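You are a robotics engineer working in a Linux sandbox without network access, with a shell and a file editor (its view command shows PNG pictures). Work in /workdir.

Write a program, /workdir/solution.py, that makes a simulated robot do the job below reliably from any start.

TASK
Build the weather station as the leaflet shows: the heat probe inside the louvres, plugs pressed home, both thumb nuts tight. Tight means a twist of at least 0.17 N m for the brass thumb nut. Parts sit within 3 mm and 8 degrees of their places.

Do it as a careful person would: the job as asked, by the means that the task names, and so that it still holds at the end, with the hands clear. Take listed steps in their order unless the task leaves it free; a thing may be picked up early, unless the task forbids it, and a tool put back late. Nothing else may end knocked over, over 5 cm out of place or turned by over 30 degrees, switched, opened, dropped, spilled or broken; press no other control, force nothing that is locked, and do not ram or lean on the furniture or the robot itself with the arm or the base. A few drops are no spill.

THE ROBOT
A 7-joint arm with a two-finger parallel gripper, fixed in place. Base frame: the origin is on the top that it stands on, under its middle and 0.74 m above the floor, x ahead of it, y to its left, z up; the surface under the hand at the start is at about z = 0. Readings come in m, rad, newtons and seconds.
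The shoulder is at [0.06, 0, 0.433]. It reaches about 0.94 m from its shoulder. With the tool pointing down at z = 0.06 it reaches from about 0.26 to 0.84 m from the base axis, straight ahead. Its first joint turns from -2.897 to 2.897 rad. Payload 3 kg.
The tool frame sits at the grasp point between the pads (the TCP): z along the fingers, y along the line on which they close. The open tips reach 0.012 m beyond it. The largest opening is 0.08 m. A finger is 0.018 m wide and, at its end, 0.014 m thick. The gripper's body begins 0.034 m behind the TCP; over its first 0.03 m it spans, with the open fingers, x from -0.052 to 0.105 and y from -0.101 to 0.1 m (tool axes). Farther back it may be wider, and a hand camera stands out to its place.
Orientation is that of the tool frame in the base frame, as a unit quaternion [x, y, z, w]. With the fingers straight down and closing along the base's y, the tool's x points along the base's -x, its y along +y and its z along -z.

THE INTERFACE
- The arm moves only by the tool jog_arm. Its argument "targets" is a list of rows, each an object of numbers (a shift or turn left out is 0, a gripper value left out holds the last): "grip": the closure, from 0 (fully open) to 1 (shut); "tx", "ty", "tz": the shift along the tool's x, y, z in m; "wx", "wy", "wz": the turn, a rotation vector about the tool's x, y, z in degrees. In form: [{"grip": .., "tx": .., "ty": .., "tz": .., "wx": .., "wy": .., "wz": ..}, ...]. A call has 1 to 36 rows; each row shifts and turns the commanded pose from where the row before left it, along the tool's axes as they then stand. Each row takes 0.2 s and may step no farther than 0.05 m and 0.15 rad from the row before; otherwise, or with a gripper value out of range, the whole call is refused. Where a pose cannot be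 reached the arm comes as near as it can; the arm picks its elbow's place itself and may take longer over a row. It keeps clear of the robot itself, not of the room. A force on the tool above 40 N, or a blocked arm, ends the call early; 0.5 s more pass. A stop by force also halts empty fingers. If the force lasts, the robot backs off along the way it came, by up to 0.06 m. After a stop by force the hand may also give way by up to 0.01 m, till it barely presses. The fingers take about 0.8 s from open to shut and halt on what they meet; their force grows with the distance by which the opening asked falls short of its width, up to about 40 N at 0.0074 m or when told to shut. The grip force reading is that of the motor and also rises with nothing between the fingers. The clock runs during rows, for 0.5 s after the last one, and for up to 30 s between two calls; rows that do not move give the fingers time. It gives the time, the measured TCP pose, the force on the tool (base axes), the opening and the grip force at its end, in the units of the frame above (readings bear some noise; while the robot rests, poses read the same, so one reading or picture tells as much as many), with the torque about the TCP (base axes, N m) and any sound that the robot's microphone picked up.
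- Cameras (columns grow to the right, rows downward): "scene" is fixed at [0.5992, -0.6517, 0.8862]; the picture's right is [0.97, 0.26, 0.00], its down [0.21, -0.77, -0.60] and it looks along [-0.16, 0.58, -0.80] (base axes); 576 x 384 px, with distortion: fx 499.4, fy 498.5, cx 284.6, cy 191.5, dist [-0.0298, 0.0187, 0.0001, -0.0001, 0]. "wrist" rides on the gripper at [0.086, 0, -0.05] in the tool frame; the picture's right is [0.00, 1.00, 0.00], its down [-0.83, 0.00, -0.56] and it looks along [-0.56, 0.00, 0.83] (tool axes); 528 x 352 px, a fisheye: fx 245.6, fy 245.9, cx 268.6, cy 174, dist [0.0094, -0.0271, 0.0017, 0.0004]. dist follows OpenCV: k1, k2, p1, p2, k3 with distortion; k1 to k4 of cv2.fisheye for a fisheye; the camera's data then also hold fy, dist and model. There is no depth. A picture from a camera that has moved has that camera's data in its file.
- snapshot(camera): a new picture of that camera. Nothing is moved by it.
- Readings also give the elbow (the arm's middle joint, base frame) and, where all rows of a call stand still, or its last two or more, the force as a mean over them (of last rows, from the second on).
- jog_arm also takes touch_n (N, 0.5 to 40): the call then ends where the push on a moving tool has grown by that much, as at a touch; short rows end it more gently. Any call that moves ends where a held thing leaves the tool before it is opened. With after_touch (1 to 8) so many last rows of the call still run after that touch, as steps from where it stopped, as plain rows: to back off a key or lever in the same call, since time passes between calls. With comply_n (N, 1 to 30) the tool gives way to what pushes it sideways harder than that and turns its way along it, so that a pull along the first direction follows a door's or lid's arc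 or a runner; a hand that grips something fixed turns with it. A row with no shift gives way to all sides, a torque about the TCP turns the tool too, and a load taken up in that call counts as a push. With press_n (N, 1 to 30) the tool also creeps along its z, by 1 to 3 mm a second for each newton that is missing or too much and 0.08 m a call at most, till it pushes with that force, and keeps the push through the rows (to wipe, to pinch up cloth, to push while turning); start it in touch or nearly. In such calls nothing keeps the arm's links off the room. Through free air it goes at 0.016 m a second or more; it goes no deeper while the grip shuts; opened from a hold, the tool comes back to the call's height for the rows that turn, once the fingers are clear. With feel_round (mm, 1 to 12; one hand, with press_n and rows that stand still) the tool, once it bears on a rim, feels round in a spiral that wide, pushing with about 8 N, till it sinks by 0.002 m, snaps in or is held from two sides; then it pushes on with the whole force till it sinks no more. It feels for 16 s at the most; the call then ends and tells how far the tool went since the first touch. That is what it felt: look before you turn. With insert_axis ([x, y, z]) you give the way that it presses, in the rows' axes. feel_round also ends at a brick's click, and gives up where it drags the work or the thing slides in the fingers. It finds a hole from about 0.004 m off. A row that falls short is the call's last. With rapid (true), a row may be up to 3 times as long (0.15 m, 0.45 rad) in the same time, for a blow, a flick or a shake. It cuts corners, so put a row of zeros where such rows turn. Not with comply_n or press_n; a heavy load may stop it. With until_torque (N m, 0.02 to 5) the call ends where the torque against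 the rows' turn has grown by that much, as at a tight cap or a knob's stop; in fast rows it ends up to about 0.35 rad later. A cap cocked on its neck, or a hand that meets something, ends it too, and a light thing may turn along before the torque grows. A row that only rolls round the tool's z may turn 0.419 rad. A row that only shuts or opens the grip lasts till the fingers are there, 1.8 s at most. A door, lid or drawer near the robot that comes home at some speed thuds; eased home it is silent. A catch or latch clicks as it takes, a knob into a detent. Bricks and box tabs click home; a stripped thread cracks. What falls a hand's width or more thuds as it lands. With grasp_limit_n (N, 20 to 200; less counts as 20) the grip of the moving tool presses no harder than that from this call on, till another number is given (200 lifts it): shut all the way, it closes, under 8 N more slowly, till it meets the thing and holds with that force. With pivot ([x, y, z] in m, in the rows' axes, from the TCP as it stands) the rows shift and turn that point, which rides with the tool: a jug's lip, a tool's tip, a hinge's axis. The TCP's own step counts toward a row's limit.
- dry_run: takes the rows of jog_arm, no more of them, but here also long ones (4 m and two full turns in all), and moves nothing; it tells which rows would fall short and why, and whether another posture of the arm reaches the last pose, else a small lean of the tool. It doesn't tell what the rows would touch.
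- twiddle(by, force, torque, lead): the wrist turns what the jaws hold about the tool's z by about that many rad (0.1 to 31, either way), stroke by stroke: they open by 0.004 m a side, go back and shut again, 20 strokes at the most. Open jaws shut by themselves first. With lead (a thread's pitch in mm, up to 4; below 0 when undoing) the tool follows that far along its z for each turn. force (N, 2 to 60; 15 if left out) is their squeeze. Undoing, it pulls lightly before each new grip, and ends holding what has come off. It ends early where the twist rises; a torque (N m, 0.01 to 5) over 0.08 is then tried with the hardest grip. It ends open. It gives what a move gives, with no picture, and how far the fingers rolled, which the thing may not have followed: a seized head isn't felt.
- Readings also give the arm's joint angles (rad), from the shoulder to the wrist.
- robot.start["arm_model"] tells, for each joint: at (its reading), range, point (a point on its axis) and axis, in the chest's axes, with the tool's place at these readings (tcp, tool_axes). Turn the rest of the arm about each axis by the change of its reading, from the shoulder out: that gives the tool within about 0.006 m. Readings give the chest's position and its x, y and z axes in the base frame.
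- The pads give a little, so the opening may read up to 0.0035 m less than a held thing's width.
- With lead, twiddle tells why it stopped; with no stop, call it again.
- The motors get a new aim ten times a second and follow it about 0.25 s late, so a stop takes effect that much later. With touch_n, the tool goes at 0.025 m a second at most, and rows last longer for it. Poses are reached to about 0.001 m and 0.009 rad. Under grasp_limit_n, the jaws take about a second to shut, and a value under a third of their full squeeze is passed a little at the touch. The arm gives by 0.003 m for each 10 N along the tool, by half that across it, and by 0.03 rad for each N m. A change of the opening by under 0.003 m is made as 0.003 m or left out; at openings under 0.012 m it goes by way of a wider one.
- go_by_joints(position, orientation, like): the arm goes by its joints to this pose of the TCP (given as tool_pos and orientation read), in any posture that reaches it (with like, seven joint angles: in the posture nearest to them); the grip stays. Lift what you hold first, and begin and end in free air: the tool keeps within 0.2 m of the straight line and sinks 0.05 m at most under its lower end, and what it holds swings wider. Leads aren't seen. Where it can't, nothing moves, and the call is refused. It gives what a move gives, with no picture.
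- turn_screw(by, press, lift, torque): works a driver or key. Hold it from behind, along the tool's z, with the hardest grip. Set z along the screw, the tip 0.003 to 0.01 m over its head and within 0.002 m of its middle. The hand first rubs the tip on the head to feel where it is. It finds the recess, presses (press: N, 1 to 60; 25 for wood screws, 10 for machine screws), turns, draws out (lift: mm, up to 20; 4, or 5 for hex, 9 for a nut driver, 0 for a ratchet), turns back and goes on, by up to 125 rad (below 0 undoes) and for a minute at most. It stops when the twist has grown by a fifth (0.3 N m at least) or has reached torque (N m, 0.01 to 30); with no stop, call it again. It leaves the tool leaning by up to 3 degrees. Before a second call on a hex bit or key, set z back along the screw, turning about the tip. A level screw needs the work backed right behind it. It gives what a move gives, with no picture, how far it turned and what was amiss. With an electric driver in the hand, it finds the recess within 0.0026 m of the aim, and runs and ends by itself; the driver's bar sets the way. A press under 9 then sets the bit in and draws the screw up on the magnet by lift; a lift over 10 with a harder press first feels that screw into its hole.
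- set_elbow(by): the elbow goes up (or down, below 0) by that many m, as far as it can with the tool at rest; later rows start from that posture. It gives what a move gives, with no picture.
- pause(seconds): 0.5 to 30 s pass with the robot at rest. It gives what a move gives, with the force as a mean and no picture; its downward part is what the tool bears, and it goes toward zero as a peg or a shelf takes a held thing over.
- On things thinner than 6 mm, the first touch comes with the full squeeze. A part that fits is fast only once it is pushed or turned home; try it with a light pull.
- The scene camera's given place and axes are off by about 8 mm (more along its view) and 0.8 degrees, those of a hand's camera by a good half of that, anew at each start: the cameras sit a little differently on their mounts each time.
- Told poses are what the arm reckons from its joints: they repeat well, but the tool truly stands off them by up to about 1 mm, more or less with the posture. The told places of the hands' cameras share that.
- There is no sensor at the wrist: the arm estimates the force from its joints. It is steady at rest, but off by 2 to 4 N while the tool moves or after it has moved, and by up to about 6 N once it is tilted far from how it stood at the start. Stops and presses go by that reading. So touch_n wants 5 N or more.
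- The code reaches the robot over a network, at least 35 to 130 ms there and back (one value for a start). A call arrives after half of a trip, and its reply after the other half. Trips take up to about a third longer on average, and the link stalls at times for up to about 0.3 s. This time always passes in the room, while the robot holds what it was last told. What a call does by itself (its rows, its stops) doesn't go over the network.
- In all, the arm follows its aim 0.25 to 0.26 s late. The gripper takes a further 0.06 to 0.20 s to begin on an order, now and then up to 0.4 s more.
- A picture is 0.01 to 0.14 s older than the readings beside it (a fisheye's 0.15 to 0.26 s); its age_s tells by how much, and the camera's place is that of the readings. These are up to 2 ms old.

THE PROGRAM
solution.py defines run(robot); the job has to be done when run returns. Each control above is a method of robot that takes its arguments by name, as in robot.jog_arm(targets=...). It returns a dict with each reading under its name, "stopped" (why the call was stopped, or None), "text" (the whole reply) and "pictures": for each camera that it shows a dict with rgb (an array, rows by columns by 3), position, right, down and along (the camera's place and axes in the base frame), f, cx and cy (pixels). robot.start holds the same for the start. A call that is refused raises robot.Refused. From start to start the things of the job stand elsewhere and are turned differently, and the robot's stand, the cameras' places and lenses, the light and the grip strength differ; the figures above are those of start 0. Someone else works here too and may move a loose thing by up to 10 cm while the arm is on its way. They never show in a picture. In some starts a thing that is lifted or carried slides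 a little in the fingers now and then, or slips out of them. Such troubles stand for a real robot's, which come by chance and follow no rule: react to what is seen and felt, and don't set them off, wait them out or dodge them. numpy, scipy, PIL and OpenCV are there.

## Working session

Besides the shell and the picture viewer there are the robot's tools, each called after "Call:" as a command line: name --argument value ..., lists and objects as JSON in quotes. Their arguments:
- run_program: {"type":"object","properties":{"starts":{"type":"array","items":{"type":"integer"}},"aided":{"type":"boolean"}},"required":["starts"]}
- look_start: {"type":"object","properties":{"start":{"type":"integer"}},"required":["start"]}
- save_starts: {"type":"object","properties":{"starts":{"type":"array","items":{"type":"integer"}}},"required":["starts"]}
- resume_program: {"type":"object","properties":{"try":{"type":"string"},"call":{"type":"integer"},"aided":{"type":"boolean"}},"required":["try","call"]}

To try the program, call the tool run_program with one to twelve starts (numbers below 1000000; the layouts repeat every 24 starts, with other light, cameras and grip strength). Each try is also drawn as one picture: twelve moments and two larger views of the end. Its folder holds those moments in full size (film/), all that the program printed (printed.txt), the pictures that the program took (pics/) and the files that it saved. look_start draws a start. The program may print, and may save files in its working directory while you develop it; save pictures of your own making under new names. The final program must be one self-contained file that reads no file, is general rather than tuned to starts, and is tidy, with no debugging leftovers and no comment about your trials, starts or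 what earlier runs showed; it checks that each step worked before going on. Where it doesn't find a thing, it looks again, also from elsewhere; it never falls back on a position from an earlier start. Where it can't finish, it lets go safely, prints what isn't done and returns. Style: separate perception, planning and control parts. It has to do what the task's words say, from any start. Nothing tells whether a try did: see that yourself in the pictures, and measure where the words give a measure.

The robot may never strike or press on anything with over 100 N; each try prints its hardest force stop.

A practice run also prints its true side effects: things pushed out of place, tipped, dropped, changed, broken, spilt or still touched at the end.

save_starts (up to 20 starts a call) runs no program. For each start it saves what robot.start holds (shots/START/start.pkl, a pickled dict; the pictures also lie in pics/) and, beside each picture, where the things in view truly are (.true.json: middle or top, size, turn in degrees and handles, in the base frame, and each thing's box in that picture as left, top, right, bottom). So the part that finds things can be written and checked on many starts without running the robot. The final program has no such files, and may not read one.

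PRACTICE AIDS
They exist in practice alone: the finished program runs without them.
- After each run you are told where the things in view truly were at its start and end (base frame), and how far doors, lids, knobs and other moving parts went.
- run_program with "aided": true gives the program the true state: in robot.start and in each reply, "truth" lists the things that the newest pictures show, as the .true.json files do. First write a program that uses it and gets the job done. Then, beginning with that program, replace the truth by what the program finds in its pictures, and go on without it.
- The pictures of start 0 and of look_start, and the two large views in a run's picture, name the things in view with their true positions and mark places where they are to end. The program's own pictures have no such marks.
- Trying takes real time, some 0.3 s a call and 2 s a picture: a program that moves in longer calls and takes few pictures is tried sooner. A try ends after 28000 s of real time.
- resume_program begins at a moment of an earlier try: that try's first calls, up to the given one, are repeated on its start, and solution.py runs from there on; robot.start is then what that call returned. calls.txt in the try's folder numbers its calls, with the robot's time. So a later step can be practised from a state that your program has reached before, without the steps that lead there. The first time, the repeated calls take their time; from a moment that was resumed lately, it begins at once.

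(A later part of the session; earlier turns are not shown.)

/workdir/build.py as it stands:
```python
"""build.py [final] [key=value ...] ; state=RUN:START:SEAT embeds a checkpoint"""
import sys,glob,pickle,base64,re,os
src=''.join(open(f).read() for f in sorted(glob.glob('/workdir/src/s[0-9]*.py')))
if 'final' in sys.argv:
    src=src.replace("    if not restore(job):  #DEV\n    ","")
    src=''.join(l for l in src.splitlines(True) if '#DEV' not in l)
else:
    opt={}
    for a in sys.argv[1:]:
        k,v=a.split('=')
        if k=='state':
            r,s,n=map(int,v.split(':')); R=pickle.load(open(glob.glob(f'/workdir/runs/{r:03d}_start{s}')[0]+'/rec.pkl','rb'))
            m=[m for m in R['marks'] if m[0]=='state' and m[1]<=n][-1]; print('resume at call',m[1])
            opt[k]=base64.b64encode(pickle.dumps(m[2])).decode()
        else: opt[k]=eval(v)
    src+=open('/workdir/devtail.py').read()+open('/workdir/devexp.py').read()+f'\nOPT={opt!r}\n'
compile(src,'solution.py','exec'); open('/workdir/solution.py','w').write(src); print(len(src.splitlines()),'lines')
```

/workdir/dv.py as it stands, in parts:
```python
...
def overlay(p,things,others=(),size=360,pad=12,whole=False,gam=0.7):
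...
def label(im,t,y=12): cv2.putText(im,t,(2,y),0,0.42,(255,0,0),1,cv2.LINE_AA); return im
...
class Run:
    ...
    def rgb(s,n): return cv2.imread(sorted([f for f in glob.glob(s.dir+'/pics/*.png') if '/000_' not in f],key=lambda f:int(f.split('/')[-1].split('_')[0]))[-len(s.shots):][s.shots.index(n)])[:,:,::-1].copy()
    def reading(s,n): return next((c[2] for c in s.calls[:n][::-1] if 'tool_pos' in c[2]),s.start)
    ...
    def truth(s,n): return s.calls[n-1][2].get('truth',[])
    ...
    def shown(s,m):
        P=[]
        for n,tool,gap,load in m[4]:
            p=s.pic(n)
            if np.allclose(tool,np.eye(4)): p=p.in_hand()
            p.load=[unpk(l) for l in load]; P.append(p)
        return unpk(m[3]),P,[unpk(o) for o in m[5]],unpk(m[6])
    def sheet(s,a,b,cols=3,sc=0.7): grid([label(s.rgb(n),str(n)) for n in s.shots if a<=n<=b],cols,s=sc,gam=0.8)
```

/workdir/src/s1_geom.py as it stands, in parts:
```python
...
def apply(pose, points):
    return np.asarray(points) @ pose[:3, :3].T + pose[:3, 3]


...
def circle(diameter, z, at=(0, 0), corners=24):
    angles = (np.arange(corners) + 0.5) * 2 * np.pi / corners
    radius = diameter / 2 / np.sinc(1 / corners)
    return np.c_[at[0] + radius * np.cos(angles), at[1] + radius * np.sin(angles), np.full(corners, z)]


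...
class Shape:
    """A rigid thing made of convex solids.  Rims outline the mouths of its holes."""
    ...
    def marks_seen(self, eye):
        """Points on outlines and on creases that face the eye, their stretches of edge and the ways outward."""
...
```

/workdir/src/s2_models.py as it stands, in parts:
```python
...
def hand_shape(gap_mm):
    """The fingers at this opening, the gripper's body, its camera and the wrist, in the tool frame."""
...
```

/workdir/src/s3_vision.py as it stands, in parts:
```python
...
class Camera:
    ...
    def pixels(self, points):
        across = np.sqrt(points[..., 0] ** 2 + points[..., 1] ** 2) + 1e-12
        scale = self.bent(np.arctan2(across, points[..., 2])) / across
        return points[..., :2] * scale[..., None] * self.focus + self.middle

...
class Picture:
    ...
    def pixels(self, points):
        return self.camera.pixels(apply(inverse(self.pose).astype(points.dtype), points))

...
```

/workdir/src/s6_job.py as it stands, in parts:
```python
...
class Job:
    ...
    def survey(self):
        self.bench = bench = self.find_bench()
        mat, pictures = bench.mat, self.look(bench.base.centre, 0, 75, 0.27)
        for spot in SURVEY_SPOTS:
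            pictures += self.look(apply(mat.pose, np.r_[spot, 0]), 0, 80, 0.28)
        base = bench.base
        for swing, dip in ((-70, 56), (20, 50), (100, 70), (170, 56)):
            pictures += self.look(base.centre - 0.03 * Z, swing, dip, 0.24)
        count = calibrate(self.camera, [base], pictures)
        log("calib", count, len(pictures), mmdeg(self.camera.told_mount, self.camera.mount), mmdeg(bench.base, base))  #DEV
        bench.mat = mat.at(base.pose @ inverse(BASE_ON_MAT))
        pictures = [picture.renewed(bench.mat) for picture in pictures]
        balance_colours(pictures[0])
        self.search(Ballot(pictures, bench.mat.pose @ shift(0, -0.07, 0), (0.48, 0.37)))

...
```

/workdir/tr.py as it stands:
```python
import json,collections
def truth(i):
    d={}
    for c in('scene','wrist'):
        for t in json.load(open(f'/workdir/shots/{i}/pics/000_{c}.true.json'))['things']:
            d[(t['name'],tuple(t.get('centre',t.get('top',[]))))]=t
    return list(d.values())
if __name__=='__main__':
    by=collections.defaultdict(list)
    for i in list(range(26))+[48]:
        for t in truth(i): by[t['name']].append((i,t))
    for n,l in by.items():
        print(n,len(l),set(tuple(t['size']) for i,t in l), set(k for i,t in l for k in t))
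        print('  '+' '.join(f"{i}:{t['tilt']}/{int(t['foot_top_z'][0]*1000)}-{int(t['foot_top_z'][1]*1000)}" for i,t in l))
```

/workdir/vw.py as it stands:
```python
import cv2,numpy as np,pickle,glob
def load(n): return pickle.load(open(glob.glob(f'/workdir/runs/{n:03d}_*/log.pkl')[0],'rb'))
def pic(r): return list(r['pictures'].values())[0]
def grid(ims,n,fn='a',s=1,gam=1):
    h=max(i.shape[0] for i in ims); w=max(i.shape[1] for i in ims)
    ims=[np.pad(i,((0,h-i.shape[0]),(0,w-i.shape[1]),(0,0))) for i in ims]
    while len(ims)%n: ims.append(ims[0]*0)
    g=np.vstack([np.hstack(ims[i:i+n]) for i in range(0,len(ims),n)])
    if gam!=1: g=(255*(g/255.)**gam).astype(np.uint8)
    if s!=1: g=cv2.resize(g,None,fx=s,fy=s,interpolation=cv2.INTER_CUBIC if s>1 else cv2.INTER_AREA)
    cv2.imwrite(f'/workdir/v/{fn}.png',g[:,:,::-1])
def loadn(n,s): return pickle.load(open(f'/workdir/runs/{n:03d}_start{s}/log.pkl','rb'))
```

View /workdir/v/a.png

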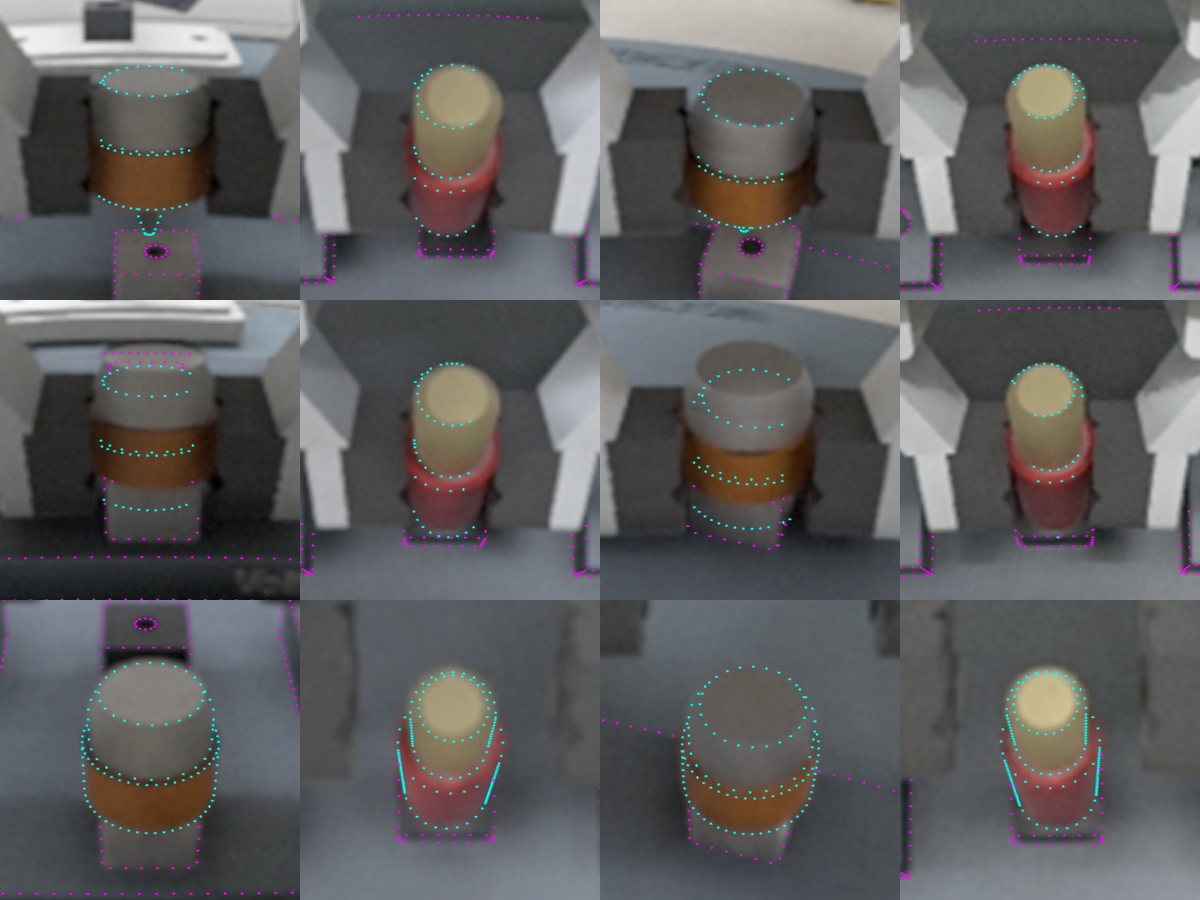

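```bash
cd /workdir
sed -i 's/^        count = calibrate(self.camera, \[base\], pictures)/        if OPT.get("nosearch"): raise KeyboardInterrupt  #DEV\n&/' src/s6_job.py && python build.py nosearch=1 && cat ms.py | head -70
```

```text
1798 lines
from pm import *
from vw import *
import base0, inspect
def tool_of(r): 
    T=shift(r['last']['tool_pos']); T[:3,:3]=Rotation.from_quat(r['last']['orientation']).as_matrix(); return T
def cam_of(p):
    T=shift(p['position']); U,_,V=np.linalg.svd(base0.camR(p)); T[:3,:3]=U@V; return T
def pix(p,c): return base0.proj({**p,'position':np.zeros(3),'right':X,'down':Y,'along':Z},c)
def hand(gap):
    S=[]
    g=gap*500
    for s in(-1,1):
        ring=lambda z,w,a,b:oblong(w,b-a,z,(0,s*(g+(a+b)/2)))
        S.append(Solid('x',[ring(-11,21,-0.7,16),ring(12,19,-0.7,15)]))
        S.append(Solid('x',[ring(-38,24,10,29),ring(-24,23,10,26),ring(-11,21,8,16)]))
    S.append(box('x',46,204,-110,-37))
    return Shape(S)
def visible(shape,C,occ=()):
    """C: shape in camera frame"""
    m=shape.marks; eye=inverse(C)[:3,3]
    f=np.einsum('nij,nj->ni',m['normals'],unit(eye-m['point']))
    sil=(f[:,0]>0)!=(f[:,1]>0); i=np.flatnonzero(sil|(m['sharp']&(f.min(1)>0.1)))
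    i=i[~shape.hides(eye,m['point'][i]+unit(m['normals'][i].sum(1))*0.05*MM)]
    for s,T in occ:
        Ti=inverse(T); i=i[~s.hides(Ti[:3,3],apply(Ti@C,m['point'][i]),-1*MM if s.solids[0].paint=='x' else 0.7*MM)]
    return i
def measure(p,shape,C,i,rng):
    m=shape.marks; P=apply(C,m['point'][i]); uv=pix(p,P); t=pix(p,apply(C,m['point'][i]+m['span'][i]))-uv
    ln=norm(t); t=unit(t); n=np.c_[-t[:,1],t[:,0]]
    if 'f32' not in p: p['f32']=cv2.GaussianBlur(p['rgb'].astype(np.float32),(0,0),0.6)
    s=np.arange(-rng-1.5,rng+1.51,0.5); pr=0
    for k in(-1.2,0,1.2):
        q=(uv[:,None]+s[None,:,None]*n[:,None]+k*t[:,None]).astype(np.float32)
        pr=pr+cv2.remap(p['f32'],q[...,0],q[...,1],cv2.INTER_CUBIC)/3
    dd=pr[:,2:]-pr[:,:-2]; g=norm(dd); s=s[2:-2]
    a,b,c=g[:,:-2],g[:,1:-1],g[:,2:]; pk=(b>=a)&(b>c)
    sc=pk*b/(b+10)*np.exp(-0.5*(s/(0.6*rng))**2); j=sc.argmax(1); k=np.arange(len(j))
    a,b,c=a[k,j],b[k,j],c[k,j]; off=s[j]+0.25*(c-a)/np.maximum(2*b-a-c,1e-6)
    H,W=p['rgb'].shape[:2]
    w=pk[k,j]*(b>3)*b**2/(b**2+64)*np.minimum(ln/3,1)*(uv[:,0]>4)*(uv[:,1]>4)*(uv[:,0]<W-5)*(uv[:,1]<H-5)
    measure.pol=np.sign(dd[k,j+1].sum(1))
    return uv+np.where(w>0,off,0)[:,None]*n,n,w
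def overlay(p,shape,C,occ=(),size=360,pad=12,flip=True):
    i=visible(shape,C,occ); uv=pix(p,apply(C,shape.marks['point'][i])); al=pix(p,apply(C,shape.corners))
    H,W=p['rgb'].shape[:2]; al=np.clip(al,0,[W,H])
    c=(al.min(0)+al.max(0))/2; s=size/((al.max(0)-al.min(0)).max()+2*pad)*(-1 if flip else 1)
    M=np.array([[s,0,size/2-s*c[0]],[0,s,size/2-s*c[1]]]); im=cv2.warpAffine(p['rgb'],M,(size,size),flags=cv2.INTER_CUBIC)
    im=(255*(im/255.)**0.7).astype(np.uint8)
    for q in uv*s+M[:,2]: cv2.circle(im,(int(q[0]*8),int(q[1]*8)),7,(0,255,255),-1,cv2.LINE_AA,3)
    return im
def solve(x,x0,sig,model,items,ranges,verbose=False):
    """x: dict name->array. model(x)->dict of shapes by key; items: list of (pic,key,Cfun(x),occfun(x),deps)"""
    names=[k for k in x]; o=np.cumsum([0]+[len(x[k]) for k in names]); ix={k:slice(o[i],o[i+1]) for i,k in enumerate(names)}
    for rng in ranges:
        H=np.zeros((o[-1],o[-1])); g=np.zeros(o[-1]); ends={}; shapes={}; st=[]
        for key in set(it[1] for it in items):
            shapes[key]=model(key,x.get(key)); E0=shapes[key].edges[0][:,:2]
            if key in x: ends[key]=[(model(key,x[key]+0.01*e).edges[0][:,:2]-E0)/0.01 if s_>1e-3 else E0*0 for e,s_ in zip(np.eye(len(x[key])),sig[key])]
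        for p,key,Cf,of,deps in items:
            S=shapes[key]; C=Cf(x); i=visible(S,C,of(x))
            if len(i)==0: continue
            m,n,w=measure(p,S,C,i,rng); P=S.marks['point'][i]
            res=lambda C,P:np.sum(n*(pix(p,apply(C,P))-m),1); r=res(C,P); J=np.zeros((len(r),o[-1]))
            for d in deps:
                for k in range(len(x[d])):
                    y=dict(x); y[d]=x[d].copy(); y[d][k]+=1e-5; J[:,ix[d].start+k]=(res(Cf(y),P)-r)/1e-5
            for k,D in enumerate(ends.get(key,[])):
                D=D[S.marks['edge'][i]]; sh=S.marks['share'][i][:,None]
                J[:,ix[key].start+k]=(res(C,P+0.01*(D[:,0]*(1-sh)+D[:,1]*sh))-r)/0.01
            st.append(np.c_[r,w,measure.pol]); w=w/(1+(r/(0.2*rng))**2)/0.5**2
```

Call:
run_program --starts '[3,6,9,10,17,19,21,22,23]' --aided true

```text
start 3: the program ran to its end; ended at 43 s after 25 calls; force stops 0; side effects: none; picture: runs/013_start3/film.png
truly, at the start (base frame, m): purple cell pack middle [0.678, 0.16, 0.017], turned 145.0 degrees; screen louvre middle [0.34, 0.162, 0.011], turned 86.0 degrees; screen louvre middle [0.147, 0.3, 0.014], turned 0.0 degrees; screen louvre middle [0.172, 0.413, 0.014], turned -70.0 degrees; screen louvre middle [0.367, 0.028, 0.008], turned -95.0 degrees; screen louvre middle [0.259, 0.368, 0.014], turned 90.0 degrees; screen roof middle [0.37, 0.41, 0.021], turned 0.0 degrees; cup wheel middle [0.718, 0.487, 0.017], turned 59.0 degrees; wind vane middle [0.619, 0.435, 0.022], turned -45.0 degrees; heat probe middle [0.575, 0.195, 0.039], turned 0.0 degrees; smoke sniffer middle [0.508, 0.101, 0.013], turned -133.0 degrees; logger board middle [0.562, 0.242, 0.016], turned 17.0 degrees; radio module middle [0.621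, 0.25, 0.014], turned 84.0 degrees; brass thumb nut middle [0.442, 0.085, 0.007], turned 108.0 degrees; brass thumb nut middle [0.747, 0.196, 0.013], turned 11.0 degrees; cross arm middle [0.51, 0.41, 0.037], turned 0.0 degrees
truly, at the end (base frame, m): purple cell pack middle [0.678, 0.16, 0.017], turned 145.0 degrees; screen louvre middle [0.34, 0.162, 0.011], turned 86.0 degrees; screen louvre middle [0.147, 0.3, 0.014], turned 0.0 degrees; screen louvre middle [0.172, 0.413, 0.014], turned -70.0 degrees; screen louvre middle [0.367, 0.028, 0.008], turned -95.0 degrees; screen louvre middle [0.259, 0.368, 0.014], turned 90.0 degrees; screen roof middle [0.37, 0.41, 0.021], turned 0.0 degrees; cup wheel middle [0.718, 0.487, 0.017], turned 59.0 degrees; wind vane middle [0.619, 0.435, 0.022], turned -45.0 degrees; heat probe middle [0.575, 0.195, 0.039], turned 0.0 degrees; smoke sniffer middle [0.508, 0.101, 0.013], turned -133.0 degrees; logger board middle [0.562, 0.242, 0.016], turned 17.0 degrees; radio module middle [0.621, 0.25, 0.014], turned 84.0 degrees; brass thumb nut middle [0.442, 0.085, 0.007], turned 108.0 degrees; brass thumb nut middle [0.747, 0.196, 0.013], turned 11.0 degrees; cross arm middle [0.51, 0.41, 0.037], turned 0.0 degrees

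start 6: the program ran to its end; ended at 42 s after 25 calls; force stops 0; side effects: none; picture: runs/013_start6/film.png
truly, at the start (base frame, m): purple cell pack middle [0.783, 0.224, 0.017], turned -113.0 degrees; screen louvre middle [0.247, 0.205, 0.014], turned 0.0 degrees; screen louvre middle [0.247, 0.3, 0.014], turned 0.0 degrees; screen louvre middle [0.247, 0.395, 0.014], turned 0.0 degrees; screen louvre middle [0.382, 0.113, 0.008], turned 157.0 degrees; screen louvre middle [0.359, 0.368, 0.014], turned 90.0 degrees; screen roof middle [0.47, 0.41, 0.021], turned 0.0 degrees; cup wheel middle [0.788, 0.411, 0.022], turned 0.0 degrees; wind vane middle [0.718, 0.331, 0.022], turned -162.0 degrees; heat probe middle [0.675, 0.195, 0.039], turned 0.0 degrees; smoke sniffer middle [0.57, 0.103, 0.013], turned -46.0 degrees; logger board middle [0.661, 0.252, 0.016], turned 27.0 degrees; radio module middle [0.74, 0.275, 0.016], turned 0.0 degrees; brass thumb nut middle [0.774, 0.03, 0.007], turned -164.0 degrees; brass thumb nut middle [0.617, 0.114, 0.007], turned 89.0 degrees; cross arm middle [0.61, 0.41, 0.037], turned 0.0 degrees
truly, at the end (base frame, m): purple cell pack middle [0.783, 0.224, 0.017], turned -113.0 degrees; screen louvre middle [0.247, 0.205, 0.014], turned 0.0 degrees; screen louvre middle [0.247, 0.3, 0.014], turned 0.0 degrees; screen louvre middle [0.247, 0.395, 0.014], turned 0.0 degrees; screen louvre middle [0.382, 0.113, 0.008], turned 157.0 degrees; screen louvre middle [0.359, 0.368, 0.014], turned 90.0 degrees; screen roof middle [0.47, 0.41, 0.021], turned 0.0 degrees; cup wheel middle [0.788, 0.411, 0.022], turned 0.0 degrees; wind vane middle [0.718, 0.331, 0.022], turned -162.0 degrees; heat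 probe middle [0.675, 0.195, 0.039], turned 0.0 degrees; smoke sniffer middle [0.57, 0.103, 0.013], turned -46.0 degrees; logger board middle [0.661, 0.252, 0.016], turned 27.0 degrees; radio module middle [0.74, 0.275, 0.016], turned 0.0 degrees; brass thumb nut middle [0.774, 0.03, 0.007], turned -164.0 degrees; brass thumb nut middle [0.617, 0.114, 0.007], turned 89.0 degrees; cross arm middle [0.61, 0.41, 0.037], turned 0.0 degrees

start 9: the program ran to its end; ended at 40 s after 25 calls; force stops 0; side effects: none; picture: runs/013_start9/film.png
truly, at the start (base frame, m): purple cell pack middle [0.603, 0.026, 0.011], turned 117.0 degrees; screen louvre middle [0.197, 0.205, 0.014], turned 0.0 degrees; screen louvre middle [0.197, 0.3, 0.014], turned 0.0 degrees; screen louvre middle [0.222, 0.4, 0.014], turned -91.0 degrees; screen louvre middle [0.355, 0.099, 0.008], turned -126.0 degrees; screen louvre middle [0.309, 0.368, 0.014], turned 90.0 degrees; screen roof middle [0.42, 0.41, 0.021], turned 0.0 degrees; cup wheel middle [0.777, 0.426, 0.022], turned -10.0 degrees; wind vane middle [0.684, 0.354, 0.022], turned -95.0 degrees; heat probe middle [0.625, 0.195, 0.039], turned 0.0 degrees; smoke sniffer middle [0.376, 0.205, 0.019], turned 114.0 degrees; logger board middle [0.613, 0.325, 0.018], turned -176.0 degrees; radio module middle [0.673, 0.285, 0.013], turned -167.0 degrees; brass thumb nut middle [0.492, 0.105, 0.007], turned 163.0 degrees; brass thumb nut middle [0.461, 0.17, 0.013], turned -45.0 degrees; cross arm middle [0.56, 0.41, 0.037], turned 0.0 degrees
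truly, at the end (base frame, m): purple cell pack middle [0.603, 0.026, 0.011], turned 117.0 degrees; screen louvre middle [0.197, 0.205, 0.014], turned 0.0 degrees; screen louvre middle [0.197, 0.3, 0.014], turned 0.0 degrees; screen louvre middle [0.222, 0.4, 0.014], turned -91.0 degrees; screen louvre middle [0.355, 0.099, 0.008], turned -126.0 degrees; screen louvre middle [0.309, 0.368, 0.014], turned 90.0 degrees; screen roof middle [0.42, 0.41, 0.021], turned 0.0 degrees; cup wheel middle [0.777, 0.426, 0.022], turned -10.0 degrees; wind vane middle [0.684, 0.354, 0.022], turned -95.0 degrees; heat probe middle [0.625, 0.195, 0.039], turned 0.0 degrees; smoke sniffer middle [0.376, 0.205, 0.019], turned 114.0 degrees; logger board middle [0.613, 0.325, 0.018], turned -176.0 degrees; radio module middle [0.673, 0.285, 0.013], turned -167.0 degrees; brass thumb nut middle [0.492, 0.105, 0.007], turned 163.0 degrees; brass thumb nut middle [0.461, 0.17, 0.013], turned -45.0 degrees; cross arm middle [0.56, 0.41, 0.037], turned 0.0 degrees

start 10: the program ran to its end; ended at 40 s after 25 calls; force stops 0; side effects: none; picture: runs/013_start10/film.png
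truly, at the start (base frame, m): purple cell pack middle [0.613, 0.032, 0.011], turned -70.0 degrees; screen louvre middle [0.348, 0.089, 0.008], turned -145.0 degrees; screen louvre middle [0.147, 0.3, 0.014], turned 0.0 degrees; screen louvre middle [0.147, 0.395, 0.014], turned 0.0 degrees; screen louvre middle [0.259, 0.23, 0.014], turned 90.0 degrees; screen louvre middle [0.259, 0.368, 0.014], turned 90.0 degrees; screen roof middle [0.37, 0.41, 0.021], turned 0.0 degrees; cup wheel middle [0.727, 0.395, 0.022], turned 148.0 degrees; wind vane middle [0.613, 0.394, 0.022], turned 174.0 degrees; heat probe middle [0.575, 0.195, 0.039], turned 0.0 degrees; smoke sniffer middle [0.506, 0.109, 0.013], turned -57.0 degrees; logger board middle [0.58, 0.275, 0.019], turned 0.0 degrees; radio module middle [0.602, 0.33, 0.014], turned 118.0 degrees; brass thumb nut middle [0.451, 0.143, 0.01], turned -5.0 degrees; brass thumb nut middle [0.702, 0.102, 0.007], turned -65.0 degrees; cross arm middle [0.51, 0.41, 0.037], turned 0.0 degrees
truly, at the end (base frame, m): purple cell pack middle [0.613, 0.032, 0.011], turned -70.0 degrees; screen louvre middle [0.348, 0.089, 0.008], turned -145.0 degrees; screen louvre middle [0.147, 0.3, 0.014], turned 0.0 degrees; screen louvre middle [0.147, 0.395, 0.014], turned 0.0 degrees; screen louvre middle [0.259, 0.23, 0.014], turned 90.0 degrees; screen louvre middle [0.259, 0.368, 0.014], turned 90.0 degrees; screen roof middle [0.37, 0.41, 0.021], turned 0.0 degrees; cup wheel middle [0.727, 0.395, 0.022], turned 148.0 degrees; wind vane middle [0.613, 0.394, 0.022], turned 174.0 degrees; heat probe middle [0.575, 0.195, 0.039], turned 0.0 degrees; smoke sniffer middle [0.506, 0.109, 0.013], turned -57.0 degrees; logger board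 middle [0.58, 0.275, 0.019], turned 0.0 degrees; radio module middle [0.602, 0.33, 0.014], turned 118.0 degrees; brass thumb nut middle [0.451, 0.143, 0.01], turned -5.0 degrees; brass thumb nut middle [0.702, 0.102, 0.007], turned -65.0 degrees; cross arm middle [0.51, 0.41, 0.037], turned 0.0 degrees

start 17: the program ran to its end; ended at 41 s after 25 calls; force stops 0; side effects: none; picture: runs/013_start17/film.png
truly, at the start (base frame, m): purple cell pack middle [0.258, -0.123, 0.011], turned -111.0 degrees; screen louvre middle [0.178, 0.112, 0.014], turned -45.0 degrees; screen louvre middle [0.245, 0.179, 0.014], turned -45.0 degrees; screen louvre middle [0.313, 0.246, 0.014], turned -45.0 degrees; screen louvre middle [0.275, 0.05, 0.014], turned 45.0 degrees; screen louvre middle [0.373, 0.148, 0.014], turned 45.0 degrees; screen roof middle [0.504, 0.081, 0.021], turned -125.0 degrees; cup wheel middle [0.776, -0.085, 0.016], turned 60.0 degrees; wind vane middle [0.582, -0.042, 0.022], turned 137.0 degrees; heat probe middle [0.474, -0.198, 0.039], turned -45.0 degrees; smoke sniffer middle [0.325, -0.069, 0.019], turned -51.0 degrees; logger board middle [0.582, -0.112, 0.018], turned 131.0 degrees; radio module middle [0.544, -0.096, 0.014], turned -45.0 degrees; brass thumb nut middle [0.186, -0.058, 0.007], turned -84.0 degrees; brass thumb nut middle [0.428, -0.228, 0.009], turned -136.0 degrees; cross arm middle [0.58, 0.0, 0.037], turned -45.0 degrees
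truly, at the end (base frame, m): purple cell pack middle [0.258, -0.123, 0.011], turned -111.0 degrees; screen louvre middle [0.178, 0.112, 0.014], turned -45.0 degrees; screen louvre middle [0.245, 0.179, 0.014], turned -45.0 degrees; screen louvre middle [0.313, 0.246, 0.014], turned -45.0 degrees; screen louvre middle [0.275, 0.05, 0.014], turned 45.0 degrees; screen louvre middle [0.373, 0.148, 0.014], turned 45.0 degrees; screen roof middle [0.504, 0.081, 0.021], turned -125.0 degrees; cup wheel middle [0.776, -0.085, 0.016], turned 60.0 degrees; wind vane middle [0.582, -0.042, 0.022], turned 137.0 degrees; heat probe middle [0.474, -0.198, 0.039], turned -45.0 degrees; smoke sniffer middle [0.325, -0.069, 0.019], turned -51.0 degrees; logger board middle [0.582, -0.112, 0.018], turned 131.0 degrees; radio module middle [0.544, -0.096, 0.014], turned -45.0 degrees; brass thumb nut middle [0.186, -0.058, 0.007], turned -84.0 degrees; brass thumb nut middle [0.428, -0.228, 0.009], turned -136.0 degrees; cross arm middle [0.58, 0.0, 0.037], turned -45.0 degrees

start 19: the program ran to its end; ended at 42 s after 25 calls; force stops 0; side effects: none; picture: runs/013_start19/film.png
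truly, at the start (base frame, m): purple cell pack middle [0.502, 0.176, 0.017], turned -51.0 degrees; screen louvre middle [0.197, 0.205, 0.014], turned 0.0 degrees; screen louvre middle [0.197, 0.3, 0.014], turned 0.0 degrees; screen louvre middle [0.197, 0.395, 0.014], turned 0.0 degrees; screen louvre middle [0.309, 0.23, 0.014], turned 90.0 degrees; screen louvre middle [0.309, 0.368, 0.014], turned 90.0 degrees; screen roof middle [0.42, 0.41, 0.021], turned 0.0 degrees; cup wheel middle [0.783, 0.457, 0.022], turned 53.0 degrees; wind vane middle [0.634, 0.345, 0.022], turned 4.0 degrees; heat probe middle [0.625, 0.195, 0.039], turned 0.0 degrees; smoke sniffer middle [0.581, 0.14, 0.013], turned 161.0 degrees; logger board middle [0.63, 0.275, 0.019], turned 0.0 degrees; radio module middle [0.688, 0.256, 0.015], turned 157.0 degrees; brass thumb nut middle [0.394, 0.16, 0.013], turned -6.0 degrees; brass thumb nut middle [0.413, 0.103, 0.007], turned 2.0 degrees; cross arm middle [0.56, 0.41, 0.037], turned 0.0 degrees
truly, at the end (base frame, m): purple cell pack middle [0.502, 0.176, 0.017], turned -51.0 degrees; screen louvre middle [0.197, 0.205, 0.014], turned 0.0 degrees; screen louvre middle [0.197, 0.3, 0.014], turned 0.0 degrees; screen louvre middle [0.197, 0.395, 0.014], turned 0.0 degrees; screen louvre middle [0.309, 0.23, 0.014], turned 90.0 degrees; screen louvre middle [0.309, 0.368, 0.014], turned 90.0 degrees; screen roof middle [0.42, 0.41, 0.021], turned 0.0 degrees; cup wheel middle [0.783, 0.457, 0.022], turned 53.0 degrees; wind vane middle [0.634, 0.345, 0.022], turned 4.0 degrees; heat probe middle [0.625, 0.195, 0.039], turned 0.0 degrees; smoke sniffer middle [0.581, 0.14, 0.013], turned 161.0 degrees; logger board middle [0.63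, 0.275, 0.019], turned 0.0 degrees; radio module middle [0.688, 0.256, 0.015], turned 157.0 degrees; brass thumb nut middle [0.394, 0.16, 0.013], turned -6.0 degrees; brass thumb nut middle [0.413, 0.103, 0.007], turned 2.0 degrees; cross arm middle [0.56, 0.41, 0.037], turned 0.0 degrees

start 21: the program ran to its end; ended at 42 s after 25 calls; force stops 0; side effects: none; picture: runs/013_start21/film.png
truly, at the start (base frame, m): purple cell pack middle [0.743, 0.208, 0.017], turned -73.0 degrees; screen louvre middle [0.298, 0.045, 0.008], turned 126.0 degrees; screen louvre middle [0.147, 0.3, 0.014], turned 0.0 degrees; screen louvre middle [0.131, 0.478, 0.011], turned -149.0 degrees; screen louvre middle [0.259, 0.23, 0.014], turned 90.0 degrees; screen louvre middle [0.259, 0.368, 0.014], turned 90.0 degrees; screen roof middle [0.37, 0.41, 0.021], turned 0.0 degrees; cup wheel middle [0.707, 0.48, 0.016], turned 180.0 degrees; wind vane middle [0.607, 0.374, 0.022], turned 90.0 degrees; heat probe middle [0.575, 0.195, 0.039], turned 0.0 degrees; smoke sniffer middle [0.55, 0.158, 0.019], turned 159.0 degrees; logger board middle [0.559, 0.298, 0.017], turned 17.0 degrees; radio module middle [0.568, 0.371, 0.014], turned -89.0 degrees; brass thumb nut middle [0.558, 0.04, 0.007], turned 77.0 degrees; brass thumb nut middle [0.429, 0.088, 0.007], turned 103.0 degrees; cross arm middle [0.51, 0.41, 0.037], turned 0.0 degrees
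truly, at the end (base frame, m): purple cell pack middle [0.743, 0.208, 0.017], turned -73.0 degrees; screen louvre middle [0.298, 0.045, 0.008], turned 126.0 degrees; screen louvre middle [0.147, 0.3, 0.014], turned 0.0 degrees; screen louvre middle [0.131, 0.478, 0.011], turned -149.0 degrees; screen louvre middle [0.259, 0.23, 0.014], turned 90.0 degrees; screen louvre middle [0.259, 0.368, 0.014], turned 90.0 degrees; screen roof middle [0.37, 0.41, 0.021], turned 0.0 degrees; cup wheel middle [0.707, 0.48, 0.016], turned 180.0 degrees; wind vane middle [0.607, 0.374, 0.022], turned 90.0 degrees; heat probe middle [0.575, 0.195, 0.039], turned 0.0 degrees; smoke sniffer middle [0.55, 0.158, 0.019], turned 159.0 degrees; logger board middle [0.559, 0.298, 0.017], turned 17.0 degrees; radio module middle [0.568, 0.371, 0.014], turned -89.0 degrees; brass thumb nut middle [0.558, 0.04, 0.007], turned 77.0 degrees; brass thumb nut middle [0.429, 0.088, 0.007], turned 103.0 degrees; cross arm middle [0.51, 0.41, 0.037], turned 0.0 degrees

start 22: the program ran to its end; ended at 41 s after 25 calls; force stops 0; side effects: none; picture: runs/013_start22/film.png
truly, at the start (base frame, m): purple cell pack middle [0.509, 0.142, 0.016], turned 152.0 degrees; screen louvre middle [0.299, 0.02, 0.008], turned 70.0 degrees; screen louvre middle [0.097, 0.3, 0.014], turned 0.0 degrees; screen louvre middle [0.108, 0.396, 0.014], turned -94.0 degrees; screen louvre middle [0.209, 0.23, 0.014], turned 90.0 degrees; screen louvre middle [0.209, 0.368, 0.014], turned 90.0 degrees; screen roof middle [0.32, 0.41, 0.021], turned 0.0 degrees; cup wheel middle [0.658, 0.42, 0.022], turned -7.0 degrees; wind vane middle [0.574, 0.343, 0.022], turned -73.0 degrees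; heat probe middle [0.525, 0.195, 0.039], turned 0.0 degrees; smoke sniffer middle [0.471, 0.04, 0.013], turned -170.0 degrees; logger board middle [0.523, 0.236, 0.016], turned 103.0 degrees; radio module middle [0.529, 0.321, 0.014], turned 7.0 degrees; brass thumb nut middle [0.31, 0.142, 0.008], turned -139.0 degrees; brass thumb nut middle [0.687, 0.101, 0.007], turned 151.0 degrees; cross arm middle [0.46, 0.41, 0.037], turned 0.0 degrees
truly, at the end (base frame, m): purple cell pack middle [0.509, 0.142, 0.016], turned 152.0 degrees; screen louvre middle [0.299, 0.02, 0.008], turned 70.0 degrees; screen louvre middle [0.097, 0.3, 0.014], turned 0.0 degrees; screen louvre middle [0.108, 0.396, 0.014], turned -94.0 degrees; screen louvre middle [0.209, 0.23, 0.014], turned 90.0 degrees; screen louvre middle [0.209, 0.368, 0.014], turned 90.0 degrees; screen roof middle [0.32, 0.41, 0.021], turned 0.0 degrees; wind vane middle [0.574, 0.343, 0.022], turned -73.0 degrees; heat probe middle [0.525, 0.195, 0.039], turned 0.0 degrees; smoke sniffer middle [0.471, 0.04, 0.013], turned -170.0 degrees; logger board middle [0.523, 0.236, 0.016], turned 103.0 degrees; radio module middle [0.529, 0.321, 0.014], turned 7.0 degrees; brass thumb nut middle [0.31, 0.142, 0.008], turned -139.0 degrees; brass thumb nut middle [0.687, 0.101, 0.007], turned 151.0 degrees; cross arm middle [0.46, 0.41, 0.037], turned 0.0 degrees; stub aerial middle [0.465, 0.188, 0.049], turned 0.0 degrees

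start 23: the program ran to its end; ended at 41 s after 25 calls; force stops 0; side effects: none; picture: runs/013_start23/film.png
truly, at the start (base frame, m): purple cell pack middle [0.739, 0.141, 0.016], turned 29.0 degrees; screen louvre middle [0.247, 0.205, 0.014], turned 0.0 degrees; screen louvre middle [0.247, 0.3, 0.014], turned 0.0 degrees; screen louvre middle [0.241, 0.465, 0.014], turned 4.0 degrees; screen louvre middle [0.378, 0.132, 0.011], turned 103.0 degrees; screen louvre middle [0.359, 0.368, 0.014], turned 90.0 degrees; screen roof middle [0.47, 0.41, 0.021], turned 0.0 degrees; cup wheel middle [0.788, 0.411, 0.022], turned 0.0 degrees; wind vane middle [0.707, 0.374, 0.022], turned 90.0 degrees; heat probe middle [0.675, 0.195, 0.039], turned 0.0 degrees; smoke sniffer middle [0.825, 0.237, 0.019], turned -165.0 degrees; logger board middle [0.666, 0.328, 0.018], turned 17.0 degrees; radio module middle [0.7, 0.27, 0.015], turned 97.0 degrees; brass thumb nut middle [0.686, 0.141, 0.008], turned 60.0 degrees; brass thumb nut middle [0.594, 0.141, 0.01], turned -99.0 degrees; cross arm middle [0.61, 0.41, 0.037], turned 0.0 degrees
truly, at the end (base frame, m): purple cell pack middle [0.739, 0.141, 0.016], turned 29.0 degrees; screen louvre middle [0.247, 0.205, 0.014], turned 0.0 degrees; screen louvre middle [0.247, 0.3, 0.014], turned 0.0 degrees; screen louvre middle [0.241, 0.465, 0.014], turned 4.0 degrees; screen louvre middle [0.378, 0.132, 0.011], turned 103.0 degrees; screen louvre middle [0.359, 0.368, 0.014], turned 90.0 degrees; screen roof middle [0.47, 0.41, 0.021], turned 0.0 degrees; cup wheel middle [0.788, 0.411, 0.022], turned 0.0 degrees; wind vane middle [0.707, 0.374, 0.022], turned 90.0 degrees; heat probe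 middle [0.675, 0.195, 0.039], turned 0.0 degrees; smoke sniffer middle [0.825, 0.237, 0.019], turned -165.0 degrees; logger board middle [0.666, 0.328, 0.018], turned 17.0 degrees; radio module middle [0.7, 0.27, 0.015], turned 97.0 degrees; brass thumb nut middle [0.686, 0.141, 0.008], turned 60.0 degrees; brass thumb nut middle [0.594, 0.141, 0.01], turned -99.0 degrees; cross arm middle [0.61, 0.41, 0.037], turned 0.0 degrees
```

```bash
cd /workdir
cat > t2.py <<'E'
from dv import *
ims=[]; seen={}
for s in (4,1,7,2):
    R=Run(12,s)
    for i,m in enumerate(R.shows):
        if m[2]=='C' and m[3][0] not in seen and m[3][0] not in ('screen louvre','screen roof','cell pack'):
            t,P,o,_=R.shown(m); A=R.shown(R.shows[i-1])[1]
            seen[m[3][0]]=1; ims+=[label(overlay(p,[t],size=290,pad=6),f'{s} {m[1]}') for p in (A[1],P[0])]
print(list(seen)); grid(ims,6)
E
python t2.py
```

```text
['smoke sniffer', 'heat probe', 'thumb nut', 'stub aerial', 'cross arm', 'cup wheel', 'wind vane', 'radio module']
```

View /workdir/v/a.png

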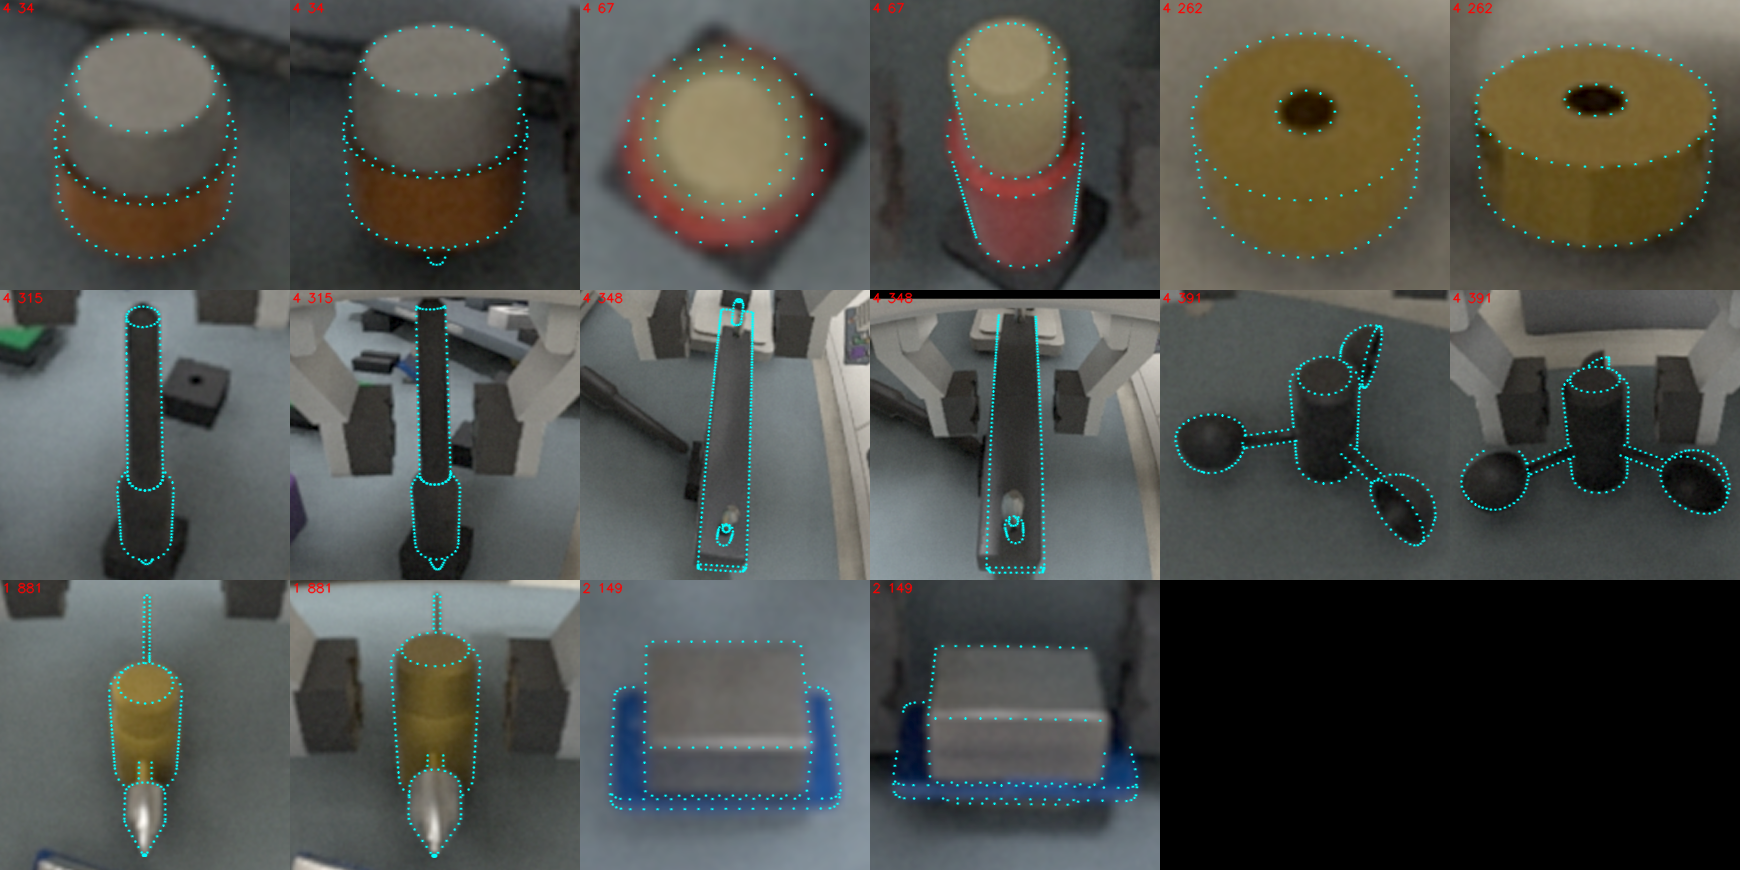

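```bash
cd /workdir && cat > t2.py <<'E'
from dv import *
R=Run(12,0); ims=[]
def crop(p,gap,box_,s):
    im=cv2.resize(p.rgb[box_[1]:box_[3],box_[0]:box_[2]],None,fx=s,fy=s,interpolation=cv2.INTER_CUBIC); im=(255*(im/255.)**0.6).astype(np.uint8)
    S=Shape(hand_shape(gap).solids[:7]); pts=S.marks_seen(p.camera.mount[:3,3])[0]
    for q in (p.pixels(apply(p.tool,pts))-box_[:2]+.5)*s-.5: cv2.circle(im,(int(q[0]*8),int(q[1]*8)),7,(0,255,255),-1,cv2.LINE_AA,3)
    return im
P=[R.pic(n) for n in R.shots[:13]]; p=P[0]; p.rgb=np.uint8(np.mean([q.rgb for q in P],0))
ims=[crop(p,80,(60,215,200,345),4),crop(R.pic(84),14,(198,190,338,320),4),crop(R.pic(71),26,(198,190,338,320),4)]
print(R.reading(71)['finger_gap'])
grid(ims,3)
E
python t2.py
```

```text
0.0258
```

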